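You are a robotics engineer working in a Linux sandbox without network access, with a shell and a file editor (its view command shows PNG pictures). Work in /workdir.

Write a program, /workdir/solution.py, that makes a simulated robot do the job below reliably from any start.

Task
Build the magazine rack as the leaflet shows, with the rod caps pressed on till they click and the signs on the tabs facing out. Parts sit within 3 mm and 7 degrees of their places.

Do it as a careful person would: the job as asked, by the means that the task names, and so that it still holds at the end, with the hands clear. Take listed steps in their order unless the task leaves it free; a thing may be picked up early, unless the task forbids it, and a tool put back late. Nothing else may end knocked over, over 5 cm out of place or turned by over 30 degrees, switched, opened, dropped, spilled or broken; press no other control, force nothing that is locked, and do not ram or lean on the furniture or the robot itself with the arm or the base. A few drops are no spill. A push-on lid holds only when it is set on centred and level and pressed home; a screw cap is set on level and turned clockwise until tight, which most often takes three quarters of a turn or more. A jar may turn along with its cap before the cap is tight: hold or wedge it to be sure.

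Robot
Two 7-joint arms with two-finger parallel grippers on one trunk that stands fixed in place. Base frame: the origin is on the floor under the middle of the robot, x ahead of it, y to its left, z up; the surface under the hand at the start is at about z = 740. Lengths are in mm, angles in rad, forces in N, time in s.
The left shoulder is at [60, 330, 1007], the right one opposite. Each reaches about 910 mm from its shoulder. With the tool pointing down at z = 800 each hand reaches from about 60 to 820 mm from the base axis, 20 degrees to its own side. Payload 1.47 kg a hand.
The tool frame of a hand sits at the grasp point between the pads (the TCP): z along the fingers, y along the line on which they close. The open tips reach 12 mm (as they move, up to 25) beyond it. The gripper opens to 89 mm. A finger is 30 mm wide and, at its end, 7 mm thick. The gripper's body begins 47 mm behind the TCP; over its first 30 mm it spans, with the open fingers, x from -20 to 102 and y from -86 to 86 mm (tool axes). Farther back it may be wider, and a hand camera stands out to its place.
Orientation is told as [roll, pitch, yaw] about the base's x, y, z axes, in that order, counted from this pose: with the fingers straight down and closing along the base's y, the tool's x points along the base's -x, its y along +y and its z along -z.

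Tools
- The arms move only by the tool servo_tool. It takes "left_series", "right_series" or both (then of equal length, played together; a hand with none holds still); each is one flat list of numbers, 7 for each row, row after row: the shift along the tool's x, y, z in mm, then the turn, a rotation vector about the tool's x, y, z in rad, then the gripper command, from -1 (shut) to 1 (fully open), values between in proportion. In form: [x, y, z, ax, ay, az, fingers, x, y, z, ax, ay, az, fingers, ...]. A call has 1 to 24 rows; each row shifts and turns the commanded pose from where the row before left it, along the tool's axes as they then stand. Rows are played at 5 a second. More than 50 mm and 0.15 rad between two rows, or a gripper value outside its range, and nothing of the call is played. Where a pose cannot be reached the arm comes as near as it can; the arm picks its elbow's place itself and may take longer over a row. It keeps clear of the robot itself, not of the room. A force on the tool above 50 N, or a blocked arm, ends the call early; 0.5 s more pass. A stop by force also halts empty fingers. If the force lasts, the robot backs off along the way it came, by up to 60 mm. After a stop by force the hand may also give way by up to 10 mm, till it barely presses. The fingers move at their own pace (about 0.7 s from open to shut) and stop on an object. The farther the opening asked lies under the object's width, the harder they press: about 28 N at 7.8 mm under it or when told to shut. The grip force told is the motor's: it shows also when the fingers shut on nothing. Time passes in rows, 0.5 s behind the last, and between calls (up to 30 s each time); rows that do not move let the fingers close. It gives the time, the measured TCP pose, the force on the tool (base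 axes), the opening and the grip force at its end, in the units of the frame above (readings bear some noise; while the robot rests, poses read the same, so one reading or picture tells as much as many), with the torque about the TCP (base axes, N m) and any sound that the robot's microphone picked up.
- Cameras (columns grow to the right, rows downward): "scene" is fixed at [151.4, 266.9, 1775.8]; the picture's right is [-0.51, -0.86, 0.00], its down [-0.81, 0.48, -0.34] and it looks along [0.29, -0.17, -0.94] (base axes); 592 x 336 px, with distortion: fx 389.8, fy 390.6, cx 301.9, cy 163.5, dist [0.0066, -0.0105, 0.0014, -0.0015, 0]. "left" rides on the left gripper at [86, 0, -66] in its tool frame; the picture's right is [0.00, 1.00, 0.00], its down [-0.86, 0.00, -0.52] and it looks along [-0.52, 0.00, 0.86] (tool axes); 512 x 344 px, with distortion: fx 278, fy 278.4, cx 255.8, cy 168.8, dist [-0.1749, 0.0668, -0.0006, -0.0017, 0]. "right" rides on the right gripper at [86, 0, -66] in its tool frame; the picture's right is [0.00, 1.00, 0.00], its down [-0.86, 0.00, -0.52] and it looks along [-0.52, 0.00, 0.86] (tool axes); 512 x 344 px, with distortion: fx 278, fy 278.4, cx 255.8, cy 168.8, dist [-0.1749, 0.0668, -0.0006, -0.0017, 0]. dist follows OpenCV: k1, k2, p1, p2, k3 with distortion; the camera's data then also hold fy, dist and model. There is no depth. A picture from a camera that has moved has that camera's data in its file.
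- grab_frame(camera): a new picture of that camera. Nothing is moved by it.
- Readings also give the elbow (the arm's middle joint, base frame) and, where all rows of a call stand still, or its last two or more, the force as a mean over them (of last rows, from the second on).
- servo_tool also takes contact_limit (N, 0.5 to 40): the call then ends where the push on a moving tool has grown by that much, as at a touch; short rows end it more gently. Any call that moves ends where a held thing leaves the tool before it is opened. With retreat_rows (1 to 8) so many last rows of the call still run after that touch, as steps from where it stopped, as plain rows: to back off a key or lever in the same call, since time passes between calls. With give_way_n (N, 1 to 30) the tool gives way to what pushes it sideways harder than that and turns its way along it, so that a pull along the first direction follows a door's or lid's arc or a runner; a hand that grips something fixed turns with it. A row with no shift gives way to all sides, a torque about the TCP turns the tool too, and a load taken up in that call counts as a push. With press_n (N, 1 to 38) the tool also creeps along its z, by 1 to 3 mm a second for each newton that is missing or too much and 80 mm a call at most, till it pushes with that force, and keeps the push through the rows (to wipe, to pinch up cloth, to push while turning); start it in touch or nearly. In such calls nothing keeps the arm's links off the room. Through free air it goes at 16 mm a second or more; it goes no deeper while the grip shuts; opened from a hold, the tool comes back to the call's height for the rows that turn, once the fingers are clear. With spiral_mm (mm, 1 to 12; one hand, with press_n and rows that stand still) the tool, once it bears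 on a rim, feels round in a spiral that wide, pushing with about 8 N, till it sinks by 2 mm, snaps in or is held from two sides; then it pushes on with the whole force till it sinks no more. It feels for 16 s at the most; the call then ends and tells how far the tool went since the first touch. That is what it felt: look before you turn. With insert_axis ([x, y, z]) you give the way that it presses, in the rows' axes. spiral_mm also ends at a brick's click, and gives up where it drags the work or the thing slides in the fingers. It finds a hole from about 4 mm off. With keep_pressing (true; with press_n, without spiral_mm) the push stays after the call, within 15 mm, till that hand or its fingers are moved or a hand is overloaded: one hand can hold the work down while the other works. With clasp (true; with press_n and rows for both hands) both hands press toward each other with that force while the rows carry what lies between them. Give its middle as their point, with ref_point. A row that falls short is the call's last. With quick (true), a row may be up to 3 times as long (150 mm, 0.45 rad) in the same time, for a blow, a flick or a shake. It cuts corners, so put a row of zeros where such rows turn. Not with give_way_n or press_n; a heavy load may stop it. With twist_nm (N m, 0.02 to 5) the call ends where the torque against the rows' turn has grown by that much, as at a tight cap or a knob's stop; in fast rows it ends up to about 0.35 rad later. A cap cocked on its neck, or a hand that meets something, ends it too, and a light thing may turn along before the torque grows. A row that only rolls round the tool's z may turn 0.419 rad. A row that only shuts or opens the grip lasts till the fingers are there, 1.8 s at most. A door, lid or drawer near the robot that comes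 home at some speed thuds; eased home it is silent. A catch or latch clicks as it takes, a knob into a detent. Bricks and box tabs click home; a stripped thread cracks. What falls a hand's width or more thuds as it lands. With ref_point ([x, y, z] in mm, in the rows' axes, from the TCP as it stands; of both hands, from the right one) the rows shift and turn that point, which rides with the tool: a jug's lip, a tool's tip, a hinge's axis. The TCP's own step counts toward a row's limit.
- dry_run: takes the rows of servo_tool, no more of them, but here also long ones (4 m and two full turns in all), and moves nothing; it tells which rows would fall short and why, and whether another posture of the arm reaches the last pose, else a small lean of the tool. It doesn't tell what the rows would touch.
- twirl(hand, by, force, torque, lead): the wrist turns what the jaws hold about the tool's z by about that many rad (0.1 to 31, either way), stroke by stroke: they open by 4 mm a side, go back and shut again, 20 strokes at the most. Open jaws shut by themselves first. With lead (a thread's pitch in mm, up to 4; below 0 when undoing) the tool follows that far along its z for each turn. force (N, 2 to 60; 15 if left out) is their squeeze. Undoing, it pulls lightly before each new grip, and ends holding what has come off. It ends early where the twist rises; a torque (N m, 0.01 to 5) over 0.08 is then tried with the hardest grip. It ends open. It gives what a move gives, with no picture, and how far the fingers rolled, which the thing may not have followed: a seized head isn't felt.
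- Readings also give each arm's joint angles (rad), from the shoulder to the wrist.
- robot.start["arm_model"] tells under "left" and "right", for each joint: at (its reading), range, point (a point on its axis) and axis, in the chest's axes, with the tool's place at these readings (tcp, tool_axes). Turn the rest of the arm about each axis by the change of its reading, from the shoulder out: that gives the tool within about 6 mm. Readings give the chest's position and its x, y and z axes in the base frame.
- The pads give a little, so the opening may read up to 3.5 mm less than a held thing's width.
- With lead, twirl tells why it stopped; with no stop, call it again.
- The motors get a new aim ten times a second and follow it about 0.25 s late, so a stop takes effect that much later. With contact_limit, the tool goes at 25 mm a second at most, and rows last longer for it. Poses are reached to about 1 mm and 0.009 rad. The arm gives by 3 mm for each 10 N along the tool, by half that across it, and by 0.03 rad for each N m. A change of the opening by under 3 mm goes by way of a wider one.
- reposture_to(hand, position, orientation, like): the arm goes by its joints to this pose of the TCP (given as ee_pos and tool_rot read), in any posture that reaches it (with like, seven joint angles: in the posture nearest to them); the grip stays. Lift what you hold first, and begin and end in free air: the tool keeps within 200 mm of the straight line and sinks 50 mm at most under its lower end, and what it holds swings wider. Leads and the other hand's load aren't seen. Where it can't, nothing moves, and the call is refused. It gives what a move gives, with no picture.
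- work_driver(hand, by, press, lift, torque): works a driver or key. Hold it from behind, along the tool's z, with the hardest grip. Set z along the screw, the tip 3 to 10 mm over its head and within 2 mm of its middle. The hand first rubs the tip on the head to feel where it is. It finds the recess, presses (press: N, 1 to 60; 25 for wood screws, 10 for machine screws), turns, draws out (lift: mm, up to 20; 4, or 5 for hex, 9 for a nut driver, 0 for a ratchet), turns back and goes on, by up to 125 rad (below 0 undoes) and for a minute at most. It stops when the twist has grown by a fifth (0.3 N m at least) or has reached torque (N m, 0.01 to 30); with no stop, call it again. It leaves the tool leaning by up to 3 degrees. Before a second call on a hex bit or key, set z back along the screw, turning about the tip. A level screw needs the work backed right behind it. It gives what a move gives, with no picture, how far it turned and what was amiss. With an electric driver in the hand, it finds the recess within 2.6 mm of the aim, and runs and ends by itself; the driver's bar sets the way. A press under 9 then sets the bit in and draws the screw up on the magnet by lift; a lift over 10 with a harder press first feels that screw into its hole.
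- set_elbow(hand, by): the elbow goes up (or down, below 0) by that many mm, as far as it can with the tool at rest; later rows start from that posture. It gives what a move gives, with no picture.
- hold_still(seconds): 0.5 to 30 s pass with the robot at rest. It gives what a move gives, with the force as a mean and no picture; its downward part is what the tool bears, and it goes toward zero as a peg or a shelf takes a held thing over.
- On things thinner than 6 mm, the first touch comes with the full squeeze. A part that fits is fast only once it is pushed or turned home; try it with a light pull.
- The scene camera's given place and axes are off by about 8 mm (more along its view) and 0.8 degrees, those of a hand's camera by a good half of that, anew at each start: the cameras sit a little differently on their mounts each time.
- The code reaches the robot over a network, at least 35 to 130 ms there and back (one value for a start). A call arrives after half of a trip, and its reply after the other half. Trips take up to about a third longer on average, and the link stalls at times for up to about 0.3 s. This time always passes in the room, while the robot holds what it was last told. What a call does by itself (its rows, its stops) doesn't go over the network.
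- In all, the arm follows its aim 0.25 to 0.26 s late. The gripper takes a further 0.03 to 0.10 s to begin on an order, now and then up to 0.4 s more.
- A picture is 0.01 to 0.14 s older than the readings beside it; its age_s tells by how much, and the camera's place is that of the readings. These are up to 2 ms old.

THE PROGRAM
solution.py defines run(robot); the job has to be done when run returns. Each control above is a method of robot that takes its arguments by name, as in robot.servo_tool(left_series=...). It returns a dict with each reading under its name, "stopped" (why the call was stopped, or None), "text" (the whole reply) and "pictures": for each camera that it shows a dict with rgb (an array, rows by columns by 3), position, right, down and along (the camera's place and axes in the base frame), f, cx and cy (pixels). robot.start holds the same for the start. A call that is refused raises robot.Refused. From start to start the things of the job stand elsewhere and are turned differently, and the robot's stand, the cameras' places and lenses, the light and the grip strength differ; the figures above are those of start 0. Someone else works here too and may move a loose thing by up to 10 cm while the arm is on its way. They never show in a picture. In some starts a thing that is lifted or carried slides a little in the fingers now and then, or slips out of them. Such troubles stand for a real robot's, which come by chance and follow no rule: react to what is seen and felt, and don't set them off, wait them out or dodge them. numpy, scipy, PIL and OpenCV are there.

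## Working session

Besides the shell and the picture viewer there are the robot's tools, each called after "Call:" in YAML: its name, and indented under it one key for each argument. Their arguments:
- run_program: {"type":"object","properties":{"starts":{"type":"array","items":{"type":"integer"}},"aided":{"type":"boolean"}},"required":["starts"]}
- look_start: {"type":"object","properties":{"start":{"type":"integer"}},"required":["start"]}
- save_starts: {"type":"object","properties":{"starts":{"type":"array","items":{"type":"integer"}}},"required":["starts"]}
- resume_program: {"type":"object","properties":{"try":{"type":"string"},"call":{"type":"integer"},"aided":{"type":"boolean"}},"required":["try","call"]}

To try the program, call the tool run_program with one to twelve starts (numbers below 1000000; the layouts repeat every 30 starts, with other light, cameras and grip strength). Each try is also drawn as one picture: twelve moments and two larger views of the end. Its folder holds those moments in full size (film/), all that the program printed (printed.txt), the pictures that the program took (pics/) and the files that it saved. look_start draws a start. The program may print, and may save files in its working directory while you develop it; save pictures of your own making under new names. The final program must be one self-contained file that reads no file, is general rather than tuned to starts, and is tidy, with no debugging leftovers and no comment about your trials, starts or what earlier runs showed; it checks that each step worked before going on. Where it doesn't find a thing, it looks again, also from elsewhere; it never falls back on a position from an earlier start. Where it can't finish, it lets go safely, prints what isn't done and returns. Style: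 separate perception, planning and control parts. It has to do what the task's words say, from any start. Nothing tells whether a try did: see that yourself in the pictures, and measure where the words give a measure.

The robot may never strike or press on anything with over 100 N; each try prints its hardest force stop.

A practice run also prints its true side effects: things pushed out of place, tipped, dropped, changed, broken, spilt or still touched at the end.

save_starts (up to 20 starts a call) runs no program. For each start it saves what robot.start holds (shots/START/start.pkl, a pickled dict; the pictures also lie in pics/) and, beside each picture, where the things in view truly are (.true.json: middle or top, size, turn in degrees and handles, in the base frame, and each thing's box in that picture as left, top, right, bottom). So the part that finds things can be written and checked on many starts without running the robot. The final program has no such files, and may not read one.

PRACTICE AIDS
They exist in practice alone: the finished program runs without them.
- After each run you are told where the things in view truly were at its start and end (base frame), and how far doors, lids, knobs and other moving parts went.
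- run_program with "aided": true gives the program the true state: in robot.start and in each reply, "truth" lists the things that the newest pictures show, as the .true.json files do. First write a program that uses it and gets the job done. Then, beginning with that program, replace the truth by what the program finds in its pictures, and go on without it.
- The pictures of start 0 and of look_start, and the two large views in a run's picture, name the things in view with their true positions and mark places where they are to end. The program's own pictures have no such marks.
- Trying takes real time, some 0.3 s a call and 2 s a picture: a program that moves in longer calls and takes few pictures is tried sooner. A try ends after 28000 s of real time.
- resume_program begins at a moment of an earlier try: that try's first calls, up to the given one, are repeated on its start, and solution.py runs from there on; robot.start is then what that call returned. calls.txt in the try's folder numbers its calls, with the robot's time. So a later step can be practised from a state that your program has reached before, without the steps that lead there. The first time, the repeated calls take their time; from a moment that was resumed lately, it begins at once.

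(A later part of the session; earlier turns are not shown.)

```bash
cd /workdir && cat src/1_head.py src/2_kit.py src/3_vision.py
```

```text
"""Builds the magazine rack of the leaflet: dividers, end boards, tie rods, rod caps and season tabs.

Lengths are in mm and forces in N; angles are in degrees unless they are rotation vectors.
The rack's frame lies in the middle of the base's top face: x along the slots, away from the tabs,
y to the left, z up.
"""
from functools import partial
from itertools import islice, permutations, product
from typing import Callable, NamedTuple

import cv2
import numpy as np
from scipy import ndimage
from scipy.spatial import ConvexHull, KDTree, distance_matrix
from scipy.spatial.transform import Rotation


class Trouble(Exception):
    """A step could not be done."""


class Lost(Trouble):
    """A part has left the fingers."""


# ---------------------------------------------------------------------------------------------
# Geometry
# ---------------------------------------------------------------------------------------------

def rotation(rotvec):
    return cv2.Rodrigues(np.asarray(rotvec, float))[0]


def rotvec_of(matrix):
    return Rotation.from_matrix(matrix).as_rotvec()


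def unit(vectors):
    return vectors / np.maximum(np.linalg.norm(vectors, axis=-1, keepdims=True), 1e-9)


class Pose:
    """A place with its axes. `a @ b` chains poses, `a @ points` carries points along."""

    def __init__(self, p=(0, 0, 0), axes=np.eye(3)):
        self.p = np.array(p, float)
        self.axes = np.array(axes, float)

    def __matmul__(self, other):
        if isinstance(other, Pose):
            return Pose(self @ other.p, self.axes @ other.axes)
        return np.asarray(other, float) @ self.axes.T + self.p

    def inv(self):
        return Pose(-self.p @ self.axes, self.axes.T)

    def shifted(self, shift):
        """Moved along the axes of the outer frame."""
        return Pose(self.p + shift, self.axes)

    def nudged(self, step):
        """Moved by a shift and a rotation vector in its own axes."""
        return self @ Pose(step[:3], rotation(step[3:6]))

    def step_to(self, other):
        """The shift and rotation vector, in its own axes, that lead to the other pose."""
        between = self.inv() @ other
        return np.r_[between.p, rotvec_of(between.axes)]

    @property
    def yaw(self):
        return np.degrees(np.arctan2(-self.axes[0, 1], self.axes[1, 1]))


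def at(x=0.0, y=0.0, z=0.0, roll=0.0, pitch=0.0, yaw=0.0):
    return Pose((x, y, z), Rotation.from_euler("xyz", (roll, pitch, yaw), degrees=True).as_matrix())


def distance(a, b):
    return np.linalg.norm(a.p - b.p)


def angle_between(a, b):
    return np.degrees(np.arccos(np.clip(unit(a) @ unit(b), -1, 1)))


def grid(xs=(0,), ys=(0,), zs=(0,)):
    return np.stack(np.meshgrid(xs, ys, zs, indexing="ij"), -1).reshape(-1, 3).astype(float)


def filled(low, high, step):
    """Points that fill a box. One with no extent along an axis has them in its middle."""
    return grid(*(np.linspace(a, b, int((b - a) / step) + 2) if b > a else [(a + b) / 2] for a, b in zip(low, high)))


def span(reach, step):
    count = int(round(reach / step))
    return step * np.arange(-count, count + 1)


UP = np.array([0, 0, 1.0])
FINGERS_DOWN = Pose(axes=np.diag([-1.0, 1.0, -1.0]))
CAMERA_MOUNT = Pose((86.3, 0, -66), np.array([[0, 1, 0], [-0.85574, 0, -0.5174], [-0.5174, 0, 0.85574]]).T)
FULL_GAP = 89.0
TABLE_Z = 740.0


def tip_reach(gap):
    """How far the finger tips stand out beyond the TCP at this opening."""
    return np.interp(gap, (0, 30, 45, 65, FULL_GAP), (25, 25, 23.5, 19.5, 12))


# ---------------------------------------------------------------------------------------------
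# The kit and its leaflet
# ---------------------------------------------------------------------------------------------

MAT_Z = TABLE_Z + 9                # top of the project board
MAT_SIZE = (330.0, 774.0)
# The holders on it as (x, y, length, width, height): board forks, tab rail, cap chocks and rod rests.
HOLDERS = ([(x, 163 + 48 * k, 30, 16, 12) for x in (-80, 80) for k in range(5)]
           + [(-110, -260, 14, 232, 10)]
           + [(x, y, 6, 26, 6) for x in (-38, -12) for y in (-219, -299)]
           + [(x, y, 22, 10, 22) for x in (50, 120) for y in (-200, -331)])
BASE_SIZE = (300.0, 210.0, 20.0)
SLOT_PITCH = 42.0
SLOT_X, SLOT_SIZE = 12.0, (251.2, 7.2)
TAB_SLOT_X, TAB_SLOT_SIZE = -134.1, (5.0, 33.2)
SLOT_DEPTH = 10.0


class Plate(NamedTuple):
    """A flat part. Its frame lies in the middle of its lower edge: x along it, y across, z up."""
    name: str
    thickness: float
    half_outline: tuple            # (x, z) from the lower corner round to the middle of the top
    tilt: float = 2.5              # with which it is dipped into its slot, one corner first,
    inset: float = 4.0             # how far from the slot's end,
    last_tilt: float = 0.0         # and the tilt that it keeps until it is let go

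    @property
    def length(self):
        return 2 * self.half_outline[0][0]

    @property
    def height(self):
        return self.half_outline[-1][1]

    @property
    def outline(self):
        return [*self.half_outline, *((-x, z) for x, z in self.half_outline[-2::-1])]

    def top_at(self, x):
        return np.interp(np.abs(x), *np.transpose(self.half_outline[:0:-1]))


DIVIDER = Plate("divider", 6.0, ((125, 0), (125, 111), (121, 121), (111, 125), (0, 125)))
END_BOARD = Plate("end board", 6.0, ((125, 0), (125, 118), (120, 127), (97, 141), (50, 156), (0, 160)))
# A tab stays tilted away from its left neighbour, which leaves room for the finger between them.
TAB = Plate("tab", 4.0, ((16, 0), (16, 36), (12, 40), (0, 40)), tilt=13, inset=2, last_tilt=7)
SIGN_Z = 22.0                      # the middle of a tab's sign
HOLE_X, HOLE_Z = 112.0, 85.0       # the rod holes in a board's frame

# Round parts as (y, radius) along their axis. A rod's frame lies under its head, y toward its tip;
# a cap's lies in its mouth, y toward its closed end.
ROD_LENGTH = 190.0
ROD_SHAFT = ((0, 4), (ROD_LENGTH - 4, 4), (ROD_LENGTH, 1.6))
ROD_HEAD = ((-20, 8), (-19, 10), (-17, 11), (-3, 11), (-1, 10), (0, 8))
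CAP_BODY = ((0, 10), (1, 11), (18, 11), (21, 10), (22, 8))
CAP_BORE_DEPTH = 13.0
ROD_REST = 18.0                    # how high the kit holds a rod's axis over the project board

# The leaflet's steps; slots count from the middle one to the left.
DIVIDER_SLOTS = (1, 0, -1)
END_BOARD_SLOTS = (-2, 2)
TABS_FROM_LEFT = ("green", "pink", "yellow", "blue")


# ---------------------------------------------------------------------------------------------
# Perception: cameras and the fitting of outlines
# ---------------------------------------------------------------------------------------------

BRIGHT = np.float32([0.5, 0.4, 0.1])
LUMA = np.float32([0.3, 0.59, 0.11])
GAMMA = 2.2
GOOD_FIT = 0.6                     # the share of an outline that lies on edges when the thing is found,
FAIR_FIT = 0.4                     # and the share that will do where it is known to be


class Camera:
    """A hand camera, with what is known of the errors in its given place and of its colour cast."""

    def __init__(self):
        self.mount_error = np.zeros(6)
        self.offsets = []
        self.grey = np.ones(3, np.float32)

    def note_offset(self, given_tool, read_tool):
        self.offsets.append(np.r_[given_tool.p - read_tool.p, rotvec_of(given_tool.axes @ read_tool.axes.T)])

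    def tool_pose(self, given_tool):
        offset = np.median(self.offsets, axis=0)
        return Pose(given_tool.p - offset[:3], rotation(-offset[3:]) @ given_tool.axes)


class View:
    """One picture of a hand camera."""

    def __init__(self, picture, camera, read_tool, gap):
        self.rgb = picture["rgb"].astype(np.float32) / camera.grey
        self.focal = np.array([picture["f"], picture.get("fy", picture["f"])])
        self.centre = np.array([picture["cx"], picture["cy"]])
        self.distortion = picture.get("dist", np.zeros(5))
        axes = np.array([picture["right"], picture["down"], picture["along"]]).T
        self.given_tool = Pose(picture["position"], rotation(rotvec_of(axes))) @ CAMERA_MOUNT.inv()
        self.camera = camera
        camera.note_offset(self.given_tool, read_tool)
        self.update()
        self.free = self._free_of_fingers(gap)
        self._slopes = {}

    def update(self):
        self.tool = self.camera.tool_pose(self.given_tool)
        self.pose = (self.tool @ CAMERA_MOUNT).nudged(self.camera.mount_error)

    def _free_of_fingers(self, gap):
        covered = np.ones(self.rgb.shape[:2], np.uint8)
        covered[5:-5, 5:-5] = 0
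        tip = tip_reach(gap) - 1.3
        for sections in (((0, 0, 8), (17, 0, 9)), ((17, 0, 13), (40, -1, 14)), ((36, -1, 18), (62, -gap / 6, 34))):
            corners = np.array([(x, gap / 2 + y, tip - back) for back, *ys in sections for y in ys for x in (-16, 17)])
            for side in (1, -1):
                pixels = self.project(self.tool @ (corners * (1, side, 1)))
                cv2.fillConvexPoly(covered, cv2.convexHull(np.round(pixels).astype(np.int32)), 1)
        return 1 - cv2.dilate(covered, np.ones((5, 5), np.uint8))

    def project(self, points, pose=None):
        """Pixels of points in the base frame."""
        local = (pose or self.pose).inv() @ points
        depth = np.maximum(local[..., 2], 1e-3)
        x, y = np.clip(local[..., 0] / depth, -2, 2), np.clip(local[..., 1] / depth, -2, 2)
        k1, k2, p1, p2, k3 = self.distortion
        r2 = x * x + y * y
        gain = 1 + r2 * (k1 + r2 * (k2 + r2 * k3))
        u = x * gain + 2 * p1 * x * y + p2 * (r2 + 2 * x * x)
        v = y * gain + 2 * p2 * x * y + p1 * (r2 + 2 * y * y)
        return np.stack([u, v], -1) * self.focal + self.centre

    def on_plane(self, pixel, plane):
        """The point of a plane that a pixel shows, in the plane's frame."""
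        lens = np.array([[self.focal[0], 0, self.centre[0]], [0, self.focal[1], self.centre[1]], [0, 0, 1]])
        flat = cv2.undistortPoints(np.float64(pixel).reshape(1, 1, 2), lens, np.float64(self.distortion))
        eye = plane.inv() @ self.pose
        ray = eye.axes @ np.r_[flat.ravel(), 1]
        return eye.p - ray * eye.p[2] / min(ray[2], -1e-3)

    @staticmethod
    def sample(image, pixels, how=cv2.INTER_LINEAR):
        flat = pixels.reshape(-1, 2).astype(np.float32)
        table = np.resize(flat, (len(flat) // 256 + 1, 256, 2))
        values = cv2.remap(image, table, None, how, borderMode=cv2.BORDER_REPLICATE)
        return values.reshape(-1, *image.shape[2:])[:len(flat)].reshape(*pixels.shape[:-1], *image.shape[2:])

    def shows(self, pixels):
        return self.sample(self.free, pixels, cv2.INTER_NEAREST) > 0

    def colours(self, points):
        """The colours at those of the points that are in view."""
        pixels = self.project(points)
        return self.sample(self.rgb, pixels)[self.shows(pixels)]

    def from_above(self, plane, xs, ys):
        """The picture as it falls on a plane's grid (rows along x), and where it is valid."""
        pixels = self.project(plane @ grid(xs, ys)).reshape(len(xs), len(ys), 2)
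        return self.sample(self.rgb, pixels), self.shows(pixels)

    def layers(self, tint):
        return self.rgb if tint is None else (self.rgb @ np.float32(tint))[..., None]

    def slopes(self, tint):
        """Change per pixel to the right and downward, as a share of the brightness there."""
        key = None if tint is None else tuple(tint)
        if key not in self._slopes:
            smooth = cv2.GaussianBlur(self.layers(tint), (0, 0), 0.8).reshape(*self.free.shape, -1)
            level = cv2.GaussianBlur(self.rgb @ BRIGHT, (0, 0), 2)[..., None] + 15
            self._slopes[key] = [np.gradient(smooth, axis=axis) / level for axis in (1, 0)]
        return self._slopes[key]


class Outline(NamedTuple):
    """Short pieces of edge: where they lie, which way they run and which way is outside."""
    points: np.ndarray
    along: np.ndarray
    outward: np.ndarray

    def placed(self, pose):
        return Outline(pose @ self.points, self.along @ pose.axes.T, self.outward @ pose.axes.T)

    def only(self, keep):
        return Outline(*(part[keep] for part in self))

    def seen_in(self, view):
        """Pixels, directions and outward normals in a picture."""
        pixels = view.project(self.points)
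        along = unit(view.project(self.points + 0.5 * self.along) - pixels)
        normal = along[:, ::-1] * (1, -1)
        outside = ((view.project(self.points + 0.5 * self.outward) - pixels) * normal).sum(1)
        return pixels, along, normal * np.where(outside < 0, -1, 1)[:, None]


def joined(outlines):
    return Outline(*(np.concatenate(parts) for parts in zip(*outlines)))


def edge(a, b, outward, step):
    a, b = np.array(a, float), np.array(b, float)
    count = max(1, int(round(np.linalg.norm(b - a) / step)))
    share = (np.arange(count)[:, None] + 0.5) / count
    return Outline(a + share * (b - a), np.tile(unit(b - a), (count, 1)), np.tile(outward, (count, 1)).astype(float))


def silhouette(vertices, eye, step):
    """The outline of a convex body as seen from a point."""
    middle = vertices.mean(0)
    forward = unit(middle - eye)
    across = np.linalg.svd(forward[None])[2][1:]
    rays = vertices - eye
    ring = vertices[ConvexHull(rays @ across.T / np.maximum(rays @ forward, 1)[:, None]).vertices]
    pieces = []
    for a, b in zip(ring, np.roll(ring, -1, 0)):
        outward = unit(np.cross(b - a, a - eye))
        pieces.append(edge(a, b, outward * np.sign(outward @ (a - middle)), step))
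    return joined(pieces)


class Shape(NamedTuple):
    """How a thing looks: its outline for an eye in its frame, and a tint that is stronger inside it."""
    outline: Callable
    tint: object = None

    def placed(self, pose, view):
        return self.outline(pose.inv() @ view.pose.p).placed(pose)


class Found(NamedTuple):
    pose: Pose
    quality: float


def edge_strength(view, shape, pose, shifts):
    """How well the outline lies on edges of the picture, for each of many shifts of the pose."""
    outline = shape.placed(pose, view)
    _, along, normal = outline.seen_in(view)
    pixels = view.project(outline.points + shifts[:, None])
    right, down = (view.sample(slope, pixels).reshape(*pixels.shape[:2], -1) for slope in view.slopes(shape.tint))
    across = right * normal[:, :1] + down * normal[:, 1:]
    lengthwise = np.linalg.norm(right * along[:, :1] + down * along[:, 1:], axis=-1)
    across = np.linalg.norm(across, axis=-1) if shape.tint is None else -across[..., 0]
    strength = np.maximum(across - lengthwise, 0)
    shown = view.shows(pixels)
    return (shown * strength / (strength + 0.06)).sum(1) / np.maximum(shown.sum(1), 0.5 * shown.shape[1])


def search(views, shape, poses, shifts):
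    """For each shift (in the poses' own axes), the best of the poses; the best fitting come first."""
    scores = np.array([np.mean([edge_strength(view, shape, pose, shifts @ pose.axes.T) for view in views], axis=0)
                       for pose in poses])
    best = scores.max(0)
    for index in np.argsort(-best):
        yield Found(poses[scores[:, index].argmax()] @ Pose(shifts[index]), best[index])


def nearby_edges(view, outline, tint, reach):
    """The edges of a picture within so many pixels of an outline: pixels, normals, found, in view."""
    pixels, along, normal = outline.seen_in(view)
    offsets = span(reach + 2, 0.5)
    line = pixels[:, None] + normal[:, None] * offsets[:, None]
    strip = np.stack([line + side * along[:, None] for side in (-1, 0, 1)])
    colours = view.sample(view.rgb, strip, cv2.INTER_CUBIC).mean(0)
    level = (colours @ BRIGHT).mean(1)
    if reach < 3 and (tint is None or tint is BRIGHT):     # a lens blurs linear light, so edges lie true in that
        scale = level[:, None, None] + 5
        colours = scale / GAMMA * (np.maximum(colours, 0) / scale) ** GAMMA
    slope = 2 * ndimage.gaussian_filter1d(colours, 1.2, axis=1, order=1, mode="nearest")
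    slope = np.linalg.norm(slope, axis=-1) / 1.7 if tint is None else -slope @ np.float32(tint)
    before, here, after = slope[:, 3:-5], slope[:, 4:-4], slope[:, 5:-3]
    peaks = np.where((here >= before) & (here > after), here, 0)
    pick = np.arange(len(pixels)), np.argmax(peaks * np.exp(-0.5 * (offsets[4:-4] / reach) ** 2), axis=1)
    bend = np.minimum(before[pick] - 2 * here[pick] + after[pick], -1e-6)
    offset = offsets[4:-4][pick[1]] + 0.25 * np.clip((before[pick] - after[pick]) / bend, -2, 2)
    shown = view.shows(pixels)
    found = shown & (peaks[pick] > 1.5 + 0.02 * level)
    return pixels + normal * offset[:, None], normal, found, shown


def solve(misses, start, slack, softness, worth=60):
    """Robust least squares on misses in pixels, with each unknown held near 0 by its slack.

    Neighbouring misses err alike, so together they count as no more than `worth` measurements.
    """
    values = start.copy()
    base = misses(values)
    if len(base) < 4:
        return values
    nudges = np.minimum(slack, 1) * 1e-2
    slopes = np.stack([(misses(values + step) - base) / size for step, size in zip(np.diag(nudges), nudges)], 1)
    trust = min(1.0, worth / len(base)) / 0.25 ** 2
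    for _ in range(8):
        miss = base + slopes @ (values - start)
        weighted = slopes.T * (trust / (1 + (miss / softness) ** 2))
        values = values - np.linalg.solve(weighted @ slopes + np.diag(slack ** -2.0),
                                          weighted @ miss + values / slack ** 2)
    return values


def fit(views, shape, guess, slack, reaches=(4, 2.5, 1.5)):
    """Lays a shape on the pictures' edges. The slack is how far off the guess may be (mm and degrees)."""
    slack = np.r_[slack[:3], np.radians(slack[3:]), 0.2] + 1e-4
    values = np.zeros(7)
    for reach in reaches:
        pose = guess.nudged(values)
        outlines = [shape.outline(pose.inv() @ view.pose.p) for view in views]
        edges = [nearby_edges(view, outline.placed(pose), shape.tint, reach) for view, outline in zip(views, outlines)]

        def misses(trial):
            moved = guess.nudged(trial)
            return np.concatenate([((view.project(moved @ outline.points) - pixels) * normal).sum(1)[found] + trial[6]
                                   for view, outline, (pixels, normal, found, _) in zip(views, outlines, edges)])

        values = solve(misses, values, slack, softness=reach / 4)
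    expected = sum(max(shown.sum(), 0.4 * len(shown)) for *_, shown in edges)
    return Found(guess.nudged(values), np.sum(np.abs(misses(values)) < 0.7) / expected)
```

```bash
cd /workdir && cat src/4_things.py src/4b_strays.py
```

```text
# ---------------------------------------------------------------------------------------------
# Perception: the base and the calibration of the cameras on it
# ---------------------------------------------------------------------------------------------

def slot_rectangles():
    """(x, y, length, width) of the base's slots."""
    return ([(SLOT_X, k * SLOT_PITCH, *SLOT_SIZE) for k in range(-2, 3)]
            + [(TAB_SLOT_X, (k - 1.5) * SLOT_PITCH, *TAB_SLOT_SIZE) for k in range(4)])


def rectangle_outline(x, y, length, width, sense, step):
    pieces = []
    for side in (-1, 1):
        dx, dy = length / 2 - 2, width / 2 - 2
        pieces.append(edge((x - dx, y + side * width / 2, 0), (x + dx, y + side * width / 2, 0),
                           (0, side * sense, 0), step[0]))
        pieces.append(edge((x + side * length / 2, y - dy, 0), (x + side * length / 2, y + dy, 0),
                           (side * sense, 0, 0), step[1]))
    return joined(pieces)


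BASE_RIM = rectangle_outline(0, 0, *BASE_SIZE[:2], 1, (12, 8))
BASE_OUTLINE = joined([BASE_RIM, *(rectangle_outline(*slot, -1, (16, 5)) for slot in slot_rectangles())])
BASE_SHAPE = Shape(lambda eye: BASE_OUTLINE, BRIGHT)


def hidden(points, eye, standing):
    """Which points lie in or behind the plates that stand, each with its pose and a margin for its lean."""
    result = np.zeros(len(points), bool)
    for plate, pose, margin in standing:
        reach = np.array([plate.length / 2 + 2, plate.thickness / 2 + margin])
        box = np.array([(*-reach, -1), (*reach, plate.top_at(plate.length / 4))])
        local = pose.inv() @ points
        shares = (box[:, None] - local) / (pose.inv() @ eye - local + 1e-9)
        enter, leave = shares.min(0).max(1), shares.max(0).min(1)
        result |= (leave > np.maximum(enter, 0)) & (enter < 1)
    return result


def behind(standing, shape, pose):
    """What the standing plates leave to be seen of a shape near this pose."""
    def outline(eye):
        whole = shape.outline(eye)
        return whole.only(~hidden(pose @ whole.points, pose @ eye, standing))
    return Shape(outline, shape.tint)


def relief(grey, valid):
    """Brightness against that of the surroundings, so that shadows count for little."""
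    level = np.log(np.maximum(grey, 0) + 10).astype(np.float32)
    weight = valid.astype(np.float32)
    around = cv2.GaussianBlur(level * weight, (0, 0), 4) / (cv2.GaussianBlur(weight, (0, 0), 4) + 1e-6)
    return np.clip(cv2.GaussianBlur(level, (0, 0), 0.7) - around, -0.3, 0.3) * weight


def base_pattern(yaw, cell):
    """The base as it looks from above when turned so."""
    steps = span(184, cell / 2)
    x, y, _ = (at(yaw=yaw).inv() @ grid(steps, steps)).T
    grey = np.where((np.abs(x) < BASE_SIZE[0] / 2) & (np.abs(y) < BASE_SIZE[1] / 2), 170.0, 80.0)
    for slot_x, slot_y, length, width in slot_rectangles():
        grey[(np.abs(x - slot_x) < length / 2) & (np.abs(y - slot_y) < width / 2)] = 60
    grey = cv2.GaussianBlur(grey.reshape(len(steps), -1), (0, 0), 0.8)[::2, ::2]
    return relief(grey, np.ones_like(grey))


def find_base(view, height=MAT_Z + BASE_SIZE[2]):
    """Searches a whole picture for the base."""
    cell = 2.0
    xs, ys = view.pose.p[0] + span(420, cell), view.pose.p[1] + span(560, cell)
    colours, valid = view.from_above(at(z=height), xs, ys)
    picture = relief(colours @ BRIGHT, valid)
    best = Found(Pose(), -np.inf)
    for yaw in span(45, 1.5):
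        pattern = base_pattern(yaw, cell)
        match = cv2.matchTemplate(picture, pattern, cv2.TM_CCORR)
        row, column = np.array(np.unravel_index(match.argmax(), match.shape)) + len(pattern) // 2
        if match.max() > best.quality:
            best = Found(at(xs[row], ys[column], height, yaw=yaw), match.max())
    return fit([view], BASE_SHAPE, best.pose, (5, 5, 8, 0.5, 0.5, 2))


def refit_base(views, shape, rack):
    """The base near where it stood."""
    return fit(views, shape, rack, (3, 3, 0, 0, 0, 1), reaches=(8, 4, 2.5, 1.5))


def refind_base(views, shape, rack):
    """The base where it stood or, if it fits clearly better there, anywhere around."""
    near = refit_base(views, shape, rack)
    poses = [rack @ at(yaw=yaw) for yaw in span(15, 1.5)]
    candidates = distinct(search(views, shape, poses, grid(span(110, 2.5), span(110, 2.5))), (10, 10, 9), 8)
    far = max((refit_base(views, shape, rough.pose) for rough in candidates), key=lambda found: found.quality)
    return far if far.quality > near.quality + 0.1 else near


def calibrate(views, rack):
    """Finds the cameras' mounting errors and the base's pose from pictures of the base from several sides."""
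    cameras = list(dict.fromkeys(view.camera for view in views))
    on_rim = (np.arange(len(BASE_OUTLINE.points)) < len(BASE_RIM.points)).astype(int)
    level = at(*rack.p, yaw=rack.yaw)
    slack = np.r_[20, 20, 10, 5e-4, 5e-4, 0.05, np.tile([6, 6, 6, 0.01, 0.01, 0.01, 0.4, 0.4], len(cameras))]
    values = np.r_[np.zeros(6), *(np.r_[camera.mount_error, 0, 0] for camera in cameras)]

    def share_of(trial, camera):
        return trial[6:].reshape(-1, 8)[cameras.index(camera)]

    def apply():
        for camera in cameras:
            camera.mount_error = share_of(values, camera)[:6]
        for view in views:
            view.update()

    def misses(trial):
        points = level.nudged(trial) @ BASE_OUTLINE.points
        result = []
        for view, (pixels, normal, found, _) in zip(views, edges):
            own = share_of(trial, view.camera)
            projected = view.project(points, (view.tool @ CAMERA_MOUNT).nudged(own))
            result.append((((projected - pixels) * normal).sum(1) + own[6 + on_rim])[found])
        return np.concatenate(result)

    apply()
    rough = [next(search([view], BASE_SHAPE, [rack], grid(span(14, 1), span(14, 1)))).pose for view in views]
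    poses = [fit([view], BASE_SHAPE, pose, (5, 5, 8, 1, 1, 1)).pose for view, pose in zip(views, rough)]
    for reach in (2.5, 2.5, 2, 1.5):
        edges = [nearby_edges(view, BASE_OUTLINE.placed(pose), BRIGHT, reach) for view, pose in zip(views, poses)]
        for softness in (3, 1, 0.3):
            values = solve(misses, values, slack, softness, worth=150 * len(views))
        apply()
        poses = [level.nudged(values)] * len(views)
    shown = sum(shown.sum() for *_, shown in edges)
    return Found(poses[0], np.sum(np.abs(misses(values)) < 0.7) / max(shown, 1))


# ---------------------------------------------------------------------------------------------
# Perception: the loose parts
# ---------------------------------------------------------------------------------------------

class Colour(NamedTuple):
    hue: float
    hue_slack: float
    least_saturation: float
    tint: tuple

    def matches(self, rgb, leeway=0.0):
        hue, saturation, value = cv2.cvtColor(np.float32(rgb).reshape(1, -1, 3), cv2.COLOR_RGB2HSV)[0].T
        like = np.abs((hue - self.hue + 180) % 360 - 180) < self.hue_slack
        return (like & (saturation > self.least_saturation - leeway) & (value > 15)).reshape(np.shape(rgb)[:-1])


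COLOURS = {
    "red": Colour(0, 12, 0.6, (1, -0.6, -0.4)),
    "green": Colour(115, 40, 0.35, (-0.5, 1, -0.5)),
    "pink": Colour(345, 25, 0.27, (0.7, -1, 0.3)),
    "yellow": Colour(44, 14, 0.7, (0.6, 0.4, -1)),
    "blue": Colour(213, 22, 0.5, (-1, 0, 1)),
    "brown": Colour(18, 9, 0.4, (0.3, -0.3, -0.6)),
}
WOOD = (0.7, 0, -0.7)


def grey_of_mat(views, mat):
    """The colour in which pictures show the grey project board beside the base."""
    beside = mat @ grid(span(150, 20), (-140, -125, 125, 140))
    colours = np.concatenate([view.colours(beside) for view in views])
    colours = colours[colours.sum(1) > 60]
    return np.median(colours / colours.mean(1, keepdims=True), axis=0)


def plate_vertices(plate):
    return np.array([(x, side * plate.thickness / 2, z) for x, z in plate.outline for side in (-1, 1)], float)


def round_vertices(profile):
    turns = np.linspace(0, 2 * np.pi, 20, endpoint=False)
    return np.array([(radius * np.cos(turn), y, radius * np.sin(turn)) for y, radius in profile for turn in turns])


def body_shape(bodies, step, tint=None, shown=None):
    """A thing made of convex bodies; `shown` picks the points of its outline that nothing covers."""
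    def outline(eye):
        whole = joined([silhouette(vertices, eye, step) for vertices in bodies])
        return whole.only(shown(*whole.points.T)) if shown else whole
    return Shape(outline, tint)


def top_edge_shape(plate, tint):
    """The narrow upper face of a standing board, which shows even among other boards."""
    top = plate.outline[2:-2]
    half = plate.thickness / 2
    outline = joined([edge((a[0], side * half, a[1]), (b[0], side * half, b[1]), (0, side, 0), 6)
                      for a, b in zip(top, top[1:]) for side in (-1, 1)])
    return Shape(lambda eye: outline, tint)


def face_shape(plate, step):
    """The face of a flat part that is turned toward the eye."""
    def outline(eye):
        y = np.sign(eye[1]) * plate.thickness / 2
        corners = plate.outline
        return joined([edge((a[0], y, a[1]), (b[0], y, b[1]), unit(np.array([b[1] - a[1], 0, a[0] - b[0]])), step)
                       for a, b in zip(corners, corners[1:] + corners[:1])])
    return Shape(outline)


def distinct(candidates, apart, count):
    """The first few of the candidates that do not lie on an earlier one."""
    kept = []
    for candidate in candidates:
        if all((np.abs(other.pose.step_to(candidate.pose)[:3]) > apart).any() for other in kept):
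            kept.append(candidate)
            if len(kept) == count:
                break
    return kept


def colour_spots(view, colour, plane):
    """Where patches of a colour lie on a plane, in its frame; the purest and largest come first."""
    for leeway in (0, 0.1, 0.2):
        mask = cv2.morphologyEx(np.uint8(colour.matches(view.rgb, leeway)) * view.free, cv2.MORPH_OPEN, np.ones((3, 3)))
        _, _, sizes, centres = cv2.connectedComponentsWithStats(mask)
        areas = sizes[:, cv2.CC_STAT_AREA]
        yield from (view.on_plane(centres[k], plane) for k in np.argsort(-areas) if k and 30 < areas[k] < 5000)


def best_fits(views, shape, candidates, slack):
    fits = [fit(views, shape, candidate.pose, slack) for candidate in candidates]
    for f in fits: note('cand', P6(f.pose), round(f.quality, 2))
    return sorted((found for found in fits if found.quality > GOOD_FIT), key=lambda found: -found.quality)


def find_boards(views, mat, part):
    """Boards that stand on the project board, left of the base."""
    near = BASE_SIZE[1] / 2 + 10
    shifts = grid(span(96, 8), np.arange(near, near + 350))
    candidates = distinct(search(views, part.at_rest, [mat], shifts), (300, 15, 9), 4)
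    return best_fits(views, part.at_rest, candidates, (3, 2, 1, 0, 0, 1))


def find_rods(views, mat, part):
    """Rods that lie on their rests, right of the base."""
    shifts = grid(span(170, 2), span(90, 3) - BASE_SIZE[1] / 2 - ROD_LENGTH - 70, [ROD_REST])
    candidates = distinct(search(views, part.at_rest, [mat], shifts), (15, 300, 9), 3)
    return best_fits(views, part.at_rest, candidates, (2, 3, 1, 0.5, 0, 1))


def find_coloured(views, mat, part):
    """Small parts of one colour that lie or stand on the project board, right of the base."""
    level = mat @ at(z=part.height)
    spots = [Found(level @ Pose(spot), 1) for view in views for spot in colour_spots(view, part.colour, level)
             if -550 < spot[1] < -BASE_SIZE[1] / 2 - 15 and abs(spot[0]) < 220]
    candidates = []
    for spot, _ in distinct(spots, (8, 8, 9), 6):
        poses = [spot @ at(yaw=part.yaw + turn) @ Pose(-part.middle) for turn in span(10, 10)]
        candidates.append(next(search(views, part.at_rest, poses, grid(span(12, 1), span(12, 1)))))
    return best_fits(views, part.at_rest, distinct(candidates, (10, 10, 9), 4), (2, 2, 0.5, 0.5, 0, 4))


def find_carried(view, part, guess):
    """A part between the fingers, where it may have slid and turned."""
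    pads = part.grasp @ at(z=tip_reach(part.width) - 8)
    poses = [guess @ pads @ at(pitch=turn) @ pads.inv() for turn in part.turns]
    rough = next(search([view], part.carried, poses, part.slides))
    fits = (fit([view], part.carried, pose, part.play, reaches=(6, 4, 2.5, 1.5)) for pose in (guess, rough.pose))
    unmoved, moved = fits
    note('   carried', P6(guess.inv() @ unmoved.pose), round(unmoved.quality, 2), P6(guess.inv() @ moved.pose), round(moved.quality, 2))
    return moved if moved.quality > unmoved.quality + 0.05 else unmoved


def sign_pattern(view, poses):
    """The sign on a tab's face for each of its poses, freed of the picture's brightness and contrast."""
    xs, zs = span(10.5, 0.7), SIGN_Z + span(11.2, 0.7)
    face = grid(xs, [TAB.thickness / 2], zs)
    pixels = view.project(np.array([pose @ face for pose in poses]))
    pattern = np.log(view.sample(view.rgb @ LUMA, pixels) + 10).reshape(len(poses), len(xs), len(zs))
    pattern = ndimage.gaussian_filter(pattern, (0, 0.7, 0.7)) - ndimage.gaussian_filter(pattern, (0, 2, 2))
    return unit(pattern.reshape(len(poses), -1))


def follow_sign(view, sign, guess):
    """A tab between the fingers, by its sign as it looked when the tab was taken."""
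    def moved(x, y, z, roll):
        return guess @ at(x, y, z + SIGN_Z, roll=roll) @ at(z=-SIGN_Z)

    def patterns(trials):
        return sign_pattern(view, [moved(*trial) for trial in trials])

    trials = np.insert(grid(span(4, 0.8), np.arange(-14, 4, 0.7), span(12, 4)), 0, 0, axis=1)
    best = trials[np.argmax(patterns(trials) @ sign)]
    reluctance = np.diag([1e-2, 2e-3, 4e-4, 2e-3])
    for _ in range(12):
        slopes = (patterns(best + 0.25 * np.eye(4)) - patterns(best - 0.25 * np.eye(4))) / 0.5
        best = best + np.linalg.solve(slopes @ slopes.T + reluctance,
                                      slopes @ (sign - patterns([best])[0]) - reluctance @ best)
    return Found(moved(*best), patterns([best])[0] @ sign)


def find_along(views, shape, place, reach):
    """A part of the rack that may have shifted across the boards."""
    rough = next(search(views, shape, [place], grid([0], span(reach, 0.5))))
    return fit(views, shape, rough.pose, (0.5, 2, 0.5, 0, 0, 0.3))


# ---------------------------------------------------------------------------------------------
# Perception: parts that are out of their places
# ---------------------------------------------------------------------------------------------

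SKIN = 3.0                         # things are known by their cores, which lie so far under their surfaces


def plate_core(plate):
    points = filled((SKIN - plate.length / 2, 0, SKIN), (plate.length / 2 - SKIN, 0, plate.height - SKIN), 3)
    return points[points[:, 2] <= plate.top_at(points[:, 0]) - SKIN]


def round_core(profile):
    ys, radii = np.transpose(profile)
    points = filled((-radii.max(), ys[0] + SKIN, -radii.max()), (radii.max(), ys[-1] - SKIN, radii.max()), 2)
    return points[np.hypot(points[:, 0], points[:, 2]) <= np.interp(points[:, 1], ys, radii) - SKIN + 0.5]


def box_core(x, y, length, width, height):
    reach = np.array([length, width]) / 2 - SKIN
    return filled((*((x, y) - reach), SKIN), (*((x, y) + reach), height - SKIN), 3)


class Scene:
    """What is known to stand on the table; `things` are parts with their poses."""

    def __init__(self, mat, rack, things):
        self.mat = mat
        self.standing = [(part.plate, pose, 0) for part, pose in things if part.plate]
        base = box_core(0, 0, *BASE_SIZE) - BASE_SIZE[2] * UP
        for x, y, length, width in slot_rectangles():
            base = base[(np.abs(base[:, :2] - (x, y)) > (length / 2 + SKIN, width / 2 + SKIN)).any(1)]
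        holders = np.concatenate([box_core(*holder) for holder in HOLDERS])
        self.cores = KDTree(np.concatenate([rack @ base, mat @ holders, *(pose @ part.core for part, pose in things)]))

    def height_over_ground(self, points):
        local = self.mat.inv() @ points
        on_mat = (np.abs(local[:, :2]) < np.array(MAT_SIZE) / 2 + SKIN).all(1)
        return local[:, 2] + np.where(on_mat, 0, MAT_Z - TABLE_Z)

    def has_room_for(self, core):
        """Whether a thing can lie there without being in or through another."""
        inside = (self.cores.query(core, distance_upper_bound=9)[0] < 3.3) | (self.height_over_ground(core) < -2)
        return inside.mean() < 0.015


def edge_volume(views, frame, ranges):
    """For each point of a grid, how well the pictures agree that an edge runs through it along x."""
    points = frame @ grid(*ranges)
    total = count = 0
    for view in views:
        right, down = view.slopes(None)
        along = unit(np.subtract(*view.project(frame @ grid((-100, 100), [(frame.inv() @ view.pose.p)[1]]))))
        across, lengthwise = (np.linalg.norm(right * u + down * v, axis=-1) for u, v in (along[::-1] * (1, -1), along))
        strength = np.float32(np.maximum(across - lengthwise, 0))
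        pixels = view.project(points)
        shown = view.shows(pixels)
        total, count = total + shown * view.sample(strength / (strength + 0.06), pixels), count + shown
    return (total / np.maximum(count, 3)).reshape([len(values) for values in ranges])


def toppled_poses(views, mat, plate):
    """Poses of a board across the table for which its upper and lower rim lie on edges; the best come first."""
    cell, margin = 2.0, 95
    xs, ys, zs = span(90, 15), span(650, cell), np.arange(-50, 250, cell)
    volume = np.float32(ndimage.maximum_filter(edge_volume(views, mat, (xs, ys, zs)), (1, 3, 3)))
    rims = np.array([(x, 0, z) for x in xs for z in (0, plate.top_at(x))])
    weights = np.tile((1, 2), len(xs))
    rolls, places = span(98, 2), np.arange(len(ys) - 2 * margin)
    turns = list(product(span(5, 2.5), span(19.5, 1.5)))
    scores, poses = [], []
    for roll in rolls:
        sums = np.zeros((len(turns), len(places), 24), np.float32)
        for total, (pitch, yaw) in zip(sums, turns):
            cells = np.round(at(0, 0, 0, roll, pitch, yaw) @ rims / cell).astype(int) + (0, margin, 25)
            for k, (_, y, z) in enumerate(cells):
                total += weights[k] * volume[k // 2, y:y + len(places), z:z + 24]
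        turn, height = np.divmod(sums.transpose(1, 0, 2).reshape(len(places), -1).argmax(1), 24)
        scores.append(sums[turn, places, height])
        poses.append([(SLOT_X / 2, ys[margin + k], cell * height[k], roll, *turns[turn[k]]) for k in places])
    scores = np.array(scores)
    peaks = np.argwhere(scores == ndimage.maximum_filter(scores, (3, 5)))
    return (mat @ at(*poses[roll][place]) for roll, place in peaks[np.argsort(-scores[tuple(peaks.T)])])


def plain_face(views, scene, pose):
    """The share of a board's face, as far as it shows, that is free of edges."""
    face = pose @ grid((-80, -65, -50, 50, 65, 80), [0], np.arange(12, 112, 2))
    standing = [(plate, place, 5) for plate, place, _ in scene.standing]
    slopes = []
    for view in views:
        if abs(unit(view.pose.p - face.mean(0)) @ pose.axes[:, 1]) > 0.35:
            pixels = view.project(face[~hidden(face, view.pose.p, standing)])
            slope = np.linalg.norm(view.slopes(None), axis=(0, -1))
            slopes += list(view.sample(slope, pixels)[view.shows(pixels)])
    return np.mean(np.less(slopes, 0.1)) if len(slopes) > 40 else 0.0


def find_stray_board(views, scene, part):
    """A board that leans or lies on other things, or stands where it should not."""
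    def possible(pose):
        return scene.has_room_for(pose @ part.core[::7]) and plain_face(views, scene, pose) > 0.85

    fits = []
    for pose in islice(filter(possible, islice(toppled_poses(views, scene.mat, part.plate), 400)), 12):
        near = nearest_views(views, pose.p, 7)
        pose = next(search(near, behind(scene.standing, part.carried, pose), [pose], grid(span(60, 1.5), (-2, 0, 2)))).pose
        pose, quality = fit(near, behind(scene.standing, part.carried, pose), pose, (3, 3, 3, 3, 2, 2))
        if possible(pose):
            fits.append(Found(pose, quality * plain_face(near, scene, pose) ** 2))
        note('   stray', P6(scene.mat.inv() @ pose), round(quality, 2), round(plain_face(near, scene, pose), 2), possible(pose))
    return max(fits, key=lambda found: found.quality, default=Found(None, 0))


def nearest_views(views, point, count):
    return sorted(views, key=lambda view: np.linalg.norm((view.pose.p - point)[:2]))[:count]


def colour_crossings(views, scene, colour):
    """Patches of a colour that belong to nothing known, by where the most lines of sight to them meet."""
    rays = [(k, view.pose.p, unit(scene.mat @ spot - view.pose.p))
            for k, view in enumerate(views) for spot in islice(colour_spots(view, colour, scene.mat), 20)]
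    if not rays:
        return []
    owners, eyes, ways = map(np.array, zip(*rays))
    flats = np.eye(3) - ways[:, :, None] * ways[:, None]
    spots = []
    for pair in np.argwhere(np.triu(ways @ ways.T < 0.98) & (owners[:, None] != owners)):
        point = np.linalg.solve(flats[pair].sum(0), np.einsum("nij,nj->i", flats[pair], eyes[pair]))
        misses = np.linalg.norm(np.cross(point - eyes, ways), axis=1)
        if misses[pair].max() < 3 and -5 < scene.height_over_ground(point[None])[0] < 190:
            spots.append(Found(Pose(point), len(set(owners[misses < 4])) - misses[pair].max() / 10))
    spots = distinct(sorted(spots, key=lambda spot: -spot.quality), (20, 20, 40), 30)
    return [spot.pose.p for spot in spots
            if scene.cores.query(spot.pose.p)[0] > 3.5 and abs((scene.mat.inv() @ spot.pose.p)[0]) < 230]


def find_stray_at(views, scene, part, spot):
    """A small part whose coloured patch is at this spot, however it lies."""
    shape = part.astray.shape
    poses = [Pose(spot) @ attitude @ Pose(-part.middle) for attitude in part.astray.attitudes()]
    shifts = grid(span(1.5, 1.5), span(1.5, 1.5), span(2, 2))
    scores = [np.mean([edge_strength(view, shape, pose, shifts) for view in views], axis=0).max() for pose in poses]
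    rough = [poses[k] for k in np.argsort(scores)[::-1][:8]]
    fits = [fit(views, shape, pose, (3, 3, 3, 15, 15, 15)) for pose in rough]
    best = max(fits, key=lambda found: found.quality)
    if part.astray.reversal:
        fits = [fit(views, shape, best.pose @ turn, (1, 1, 1, 3, 3, 3), reaches=(2.5, 1.5)) for turn in (Pose(), part.astray.reversal)]
        note('   reversal', [round(f.quality, 2) for f in fits])
        best = max(fits, key=lambda found: found.quality)
    note('   stray', P6(scene.mat.inv() @ best.pose), round(best.quality, 2))
    return best


def sign_side(views, tab):
    """The pose of a tab that has been found by its outline, turned so that its sign is on the right face."""
    view = max(views, key=lambda view: abs(unit(view.pose.p - tab.p) @ tab.axes[:, 1]))
    if (view.pose.p - tab.p) @ tab.axes[:, 1] < 0:
        tab = tab @ at(yaw=180)
    colours = view.colours(tab @ grid(span(12, 1), [TAB.thickness / 2], SIGN_Z + span(12, 1)))
    shares = colours / (colours.sum(1, keepdims=True) + 1)
    note('   sign', np.linalg.norm(shares.std(0)).round(3))
    return tab if np.linalg.norm(shares.std(0)) > 0.02 else tab @ at(yaw=180)
```

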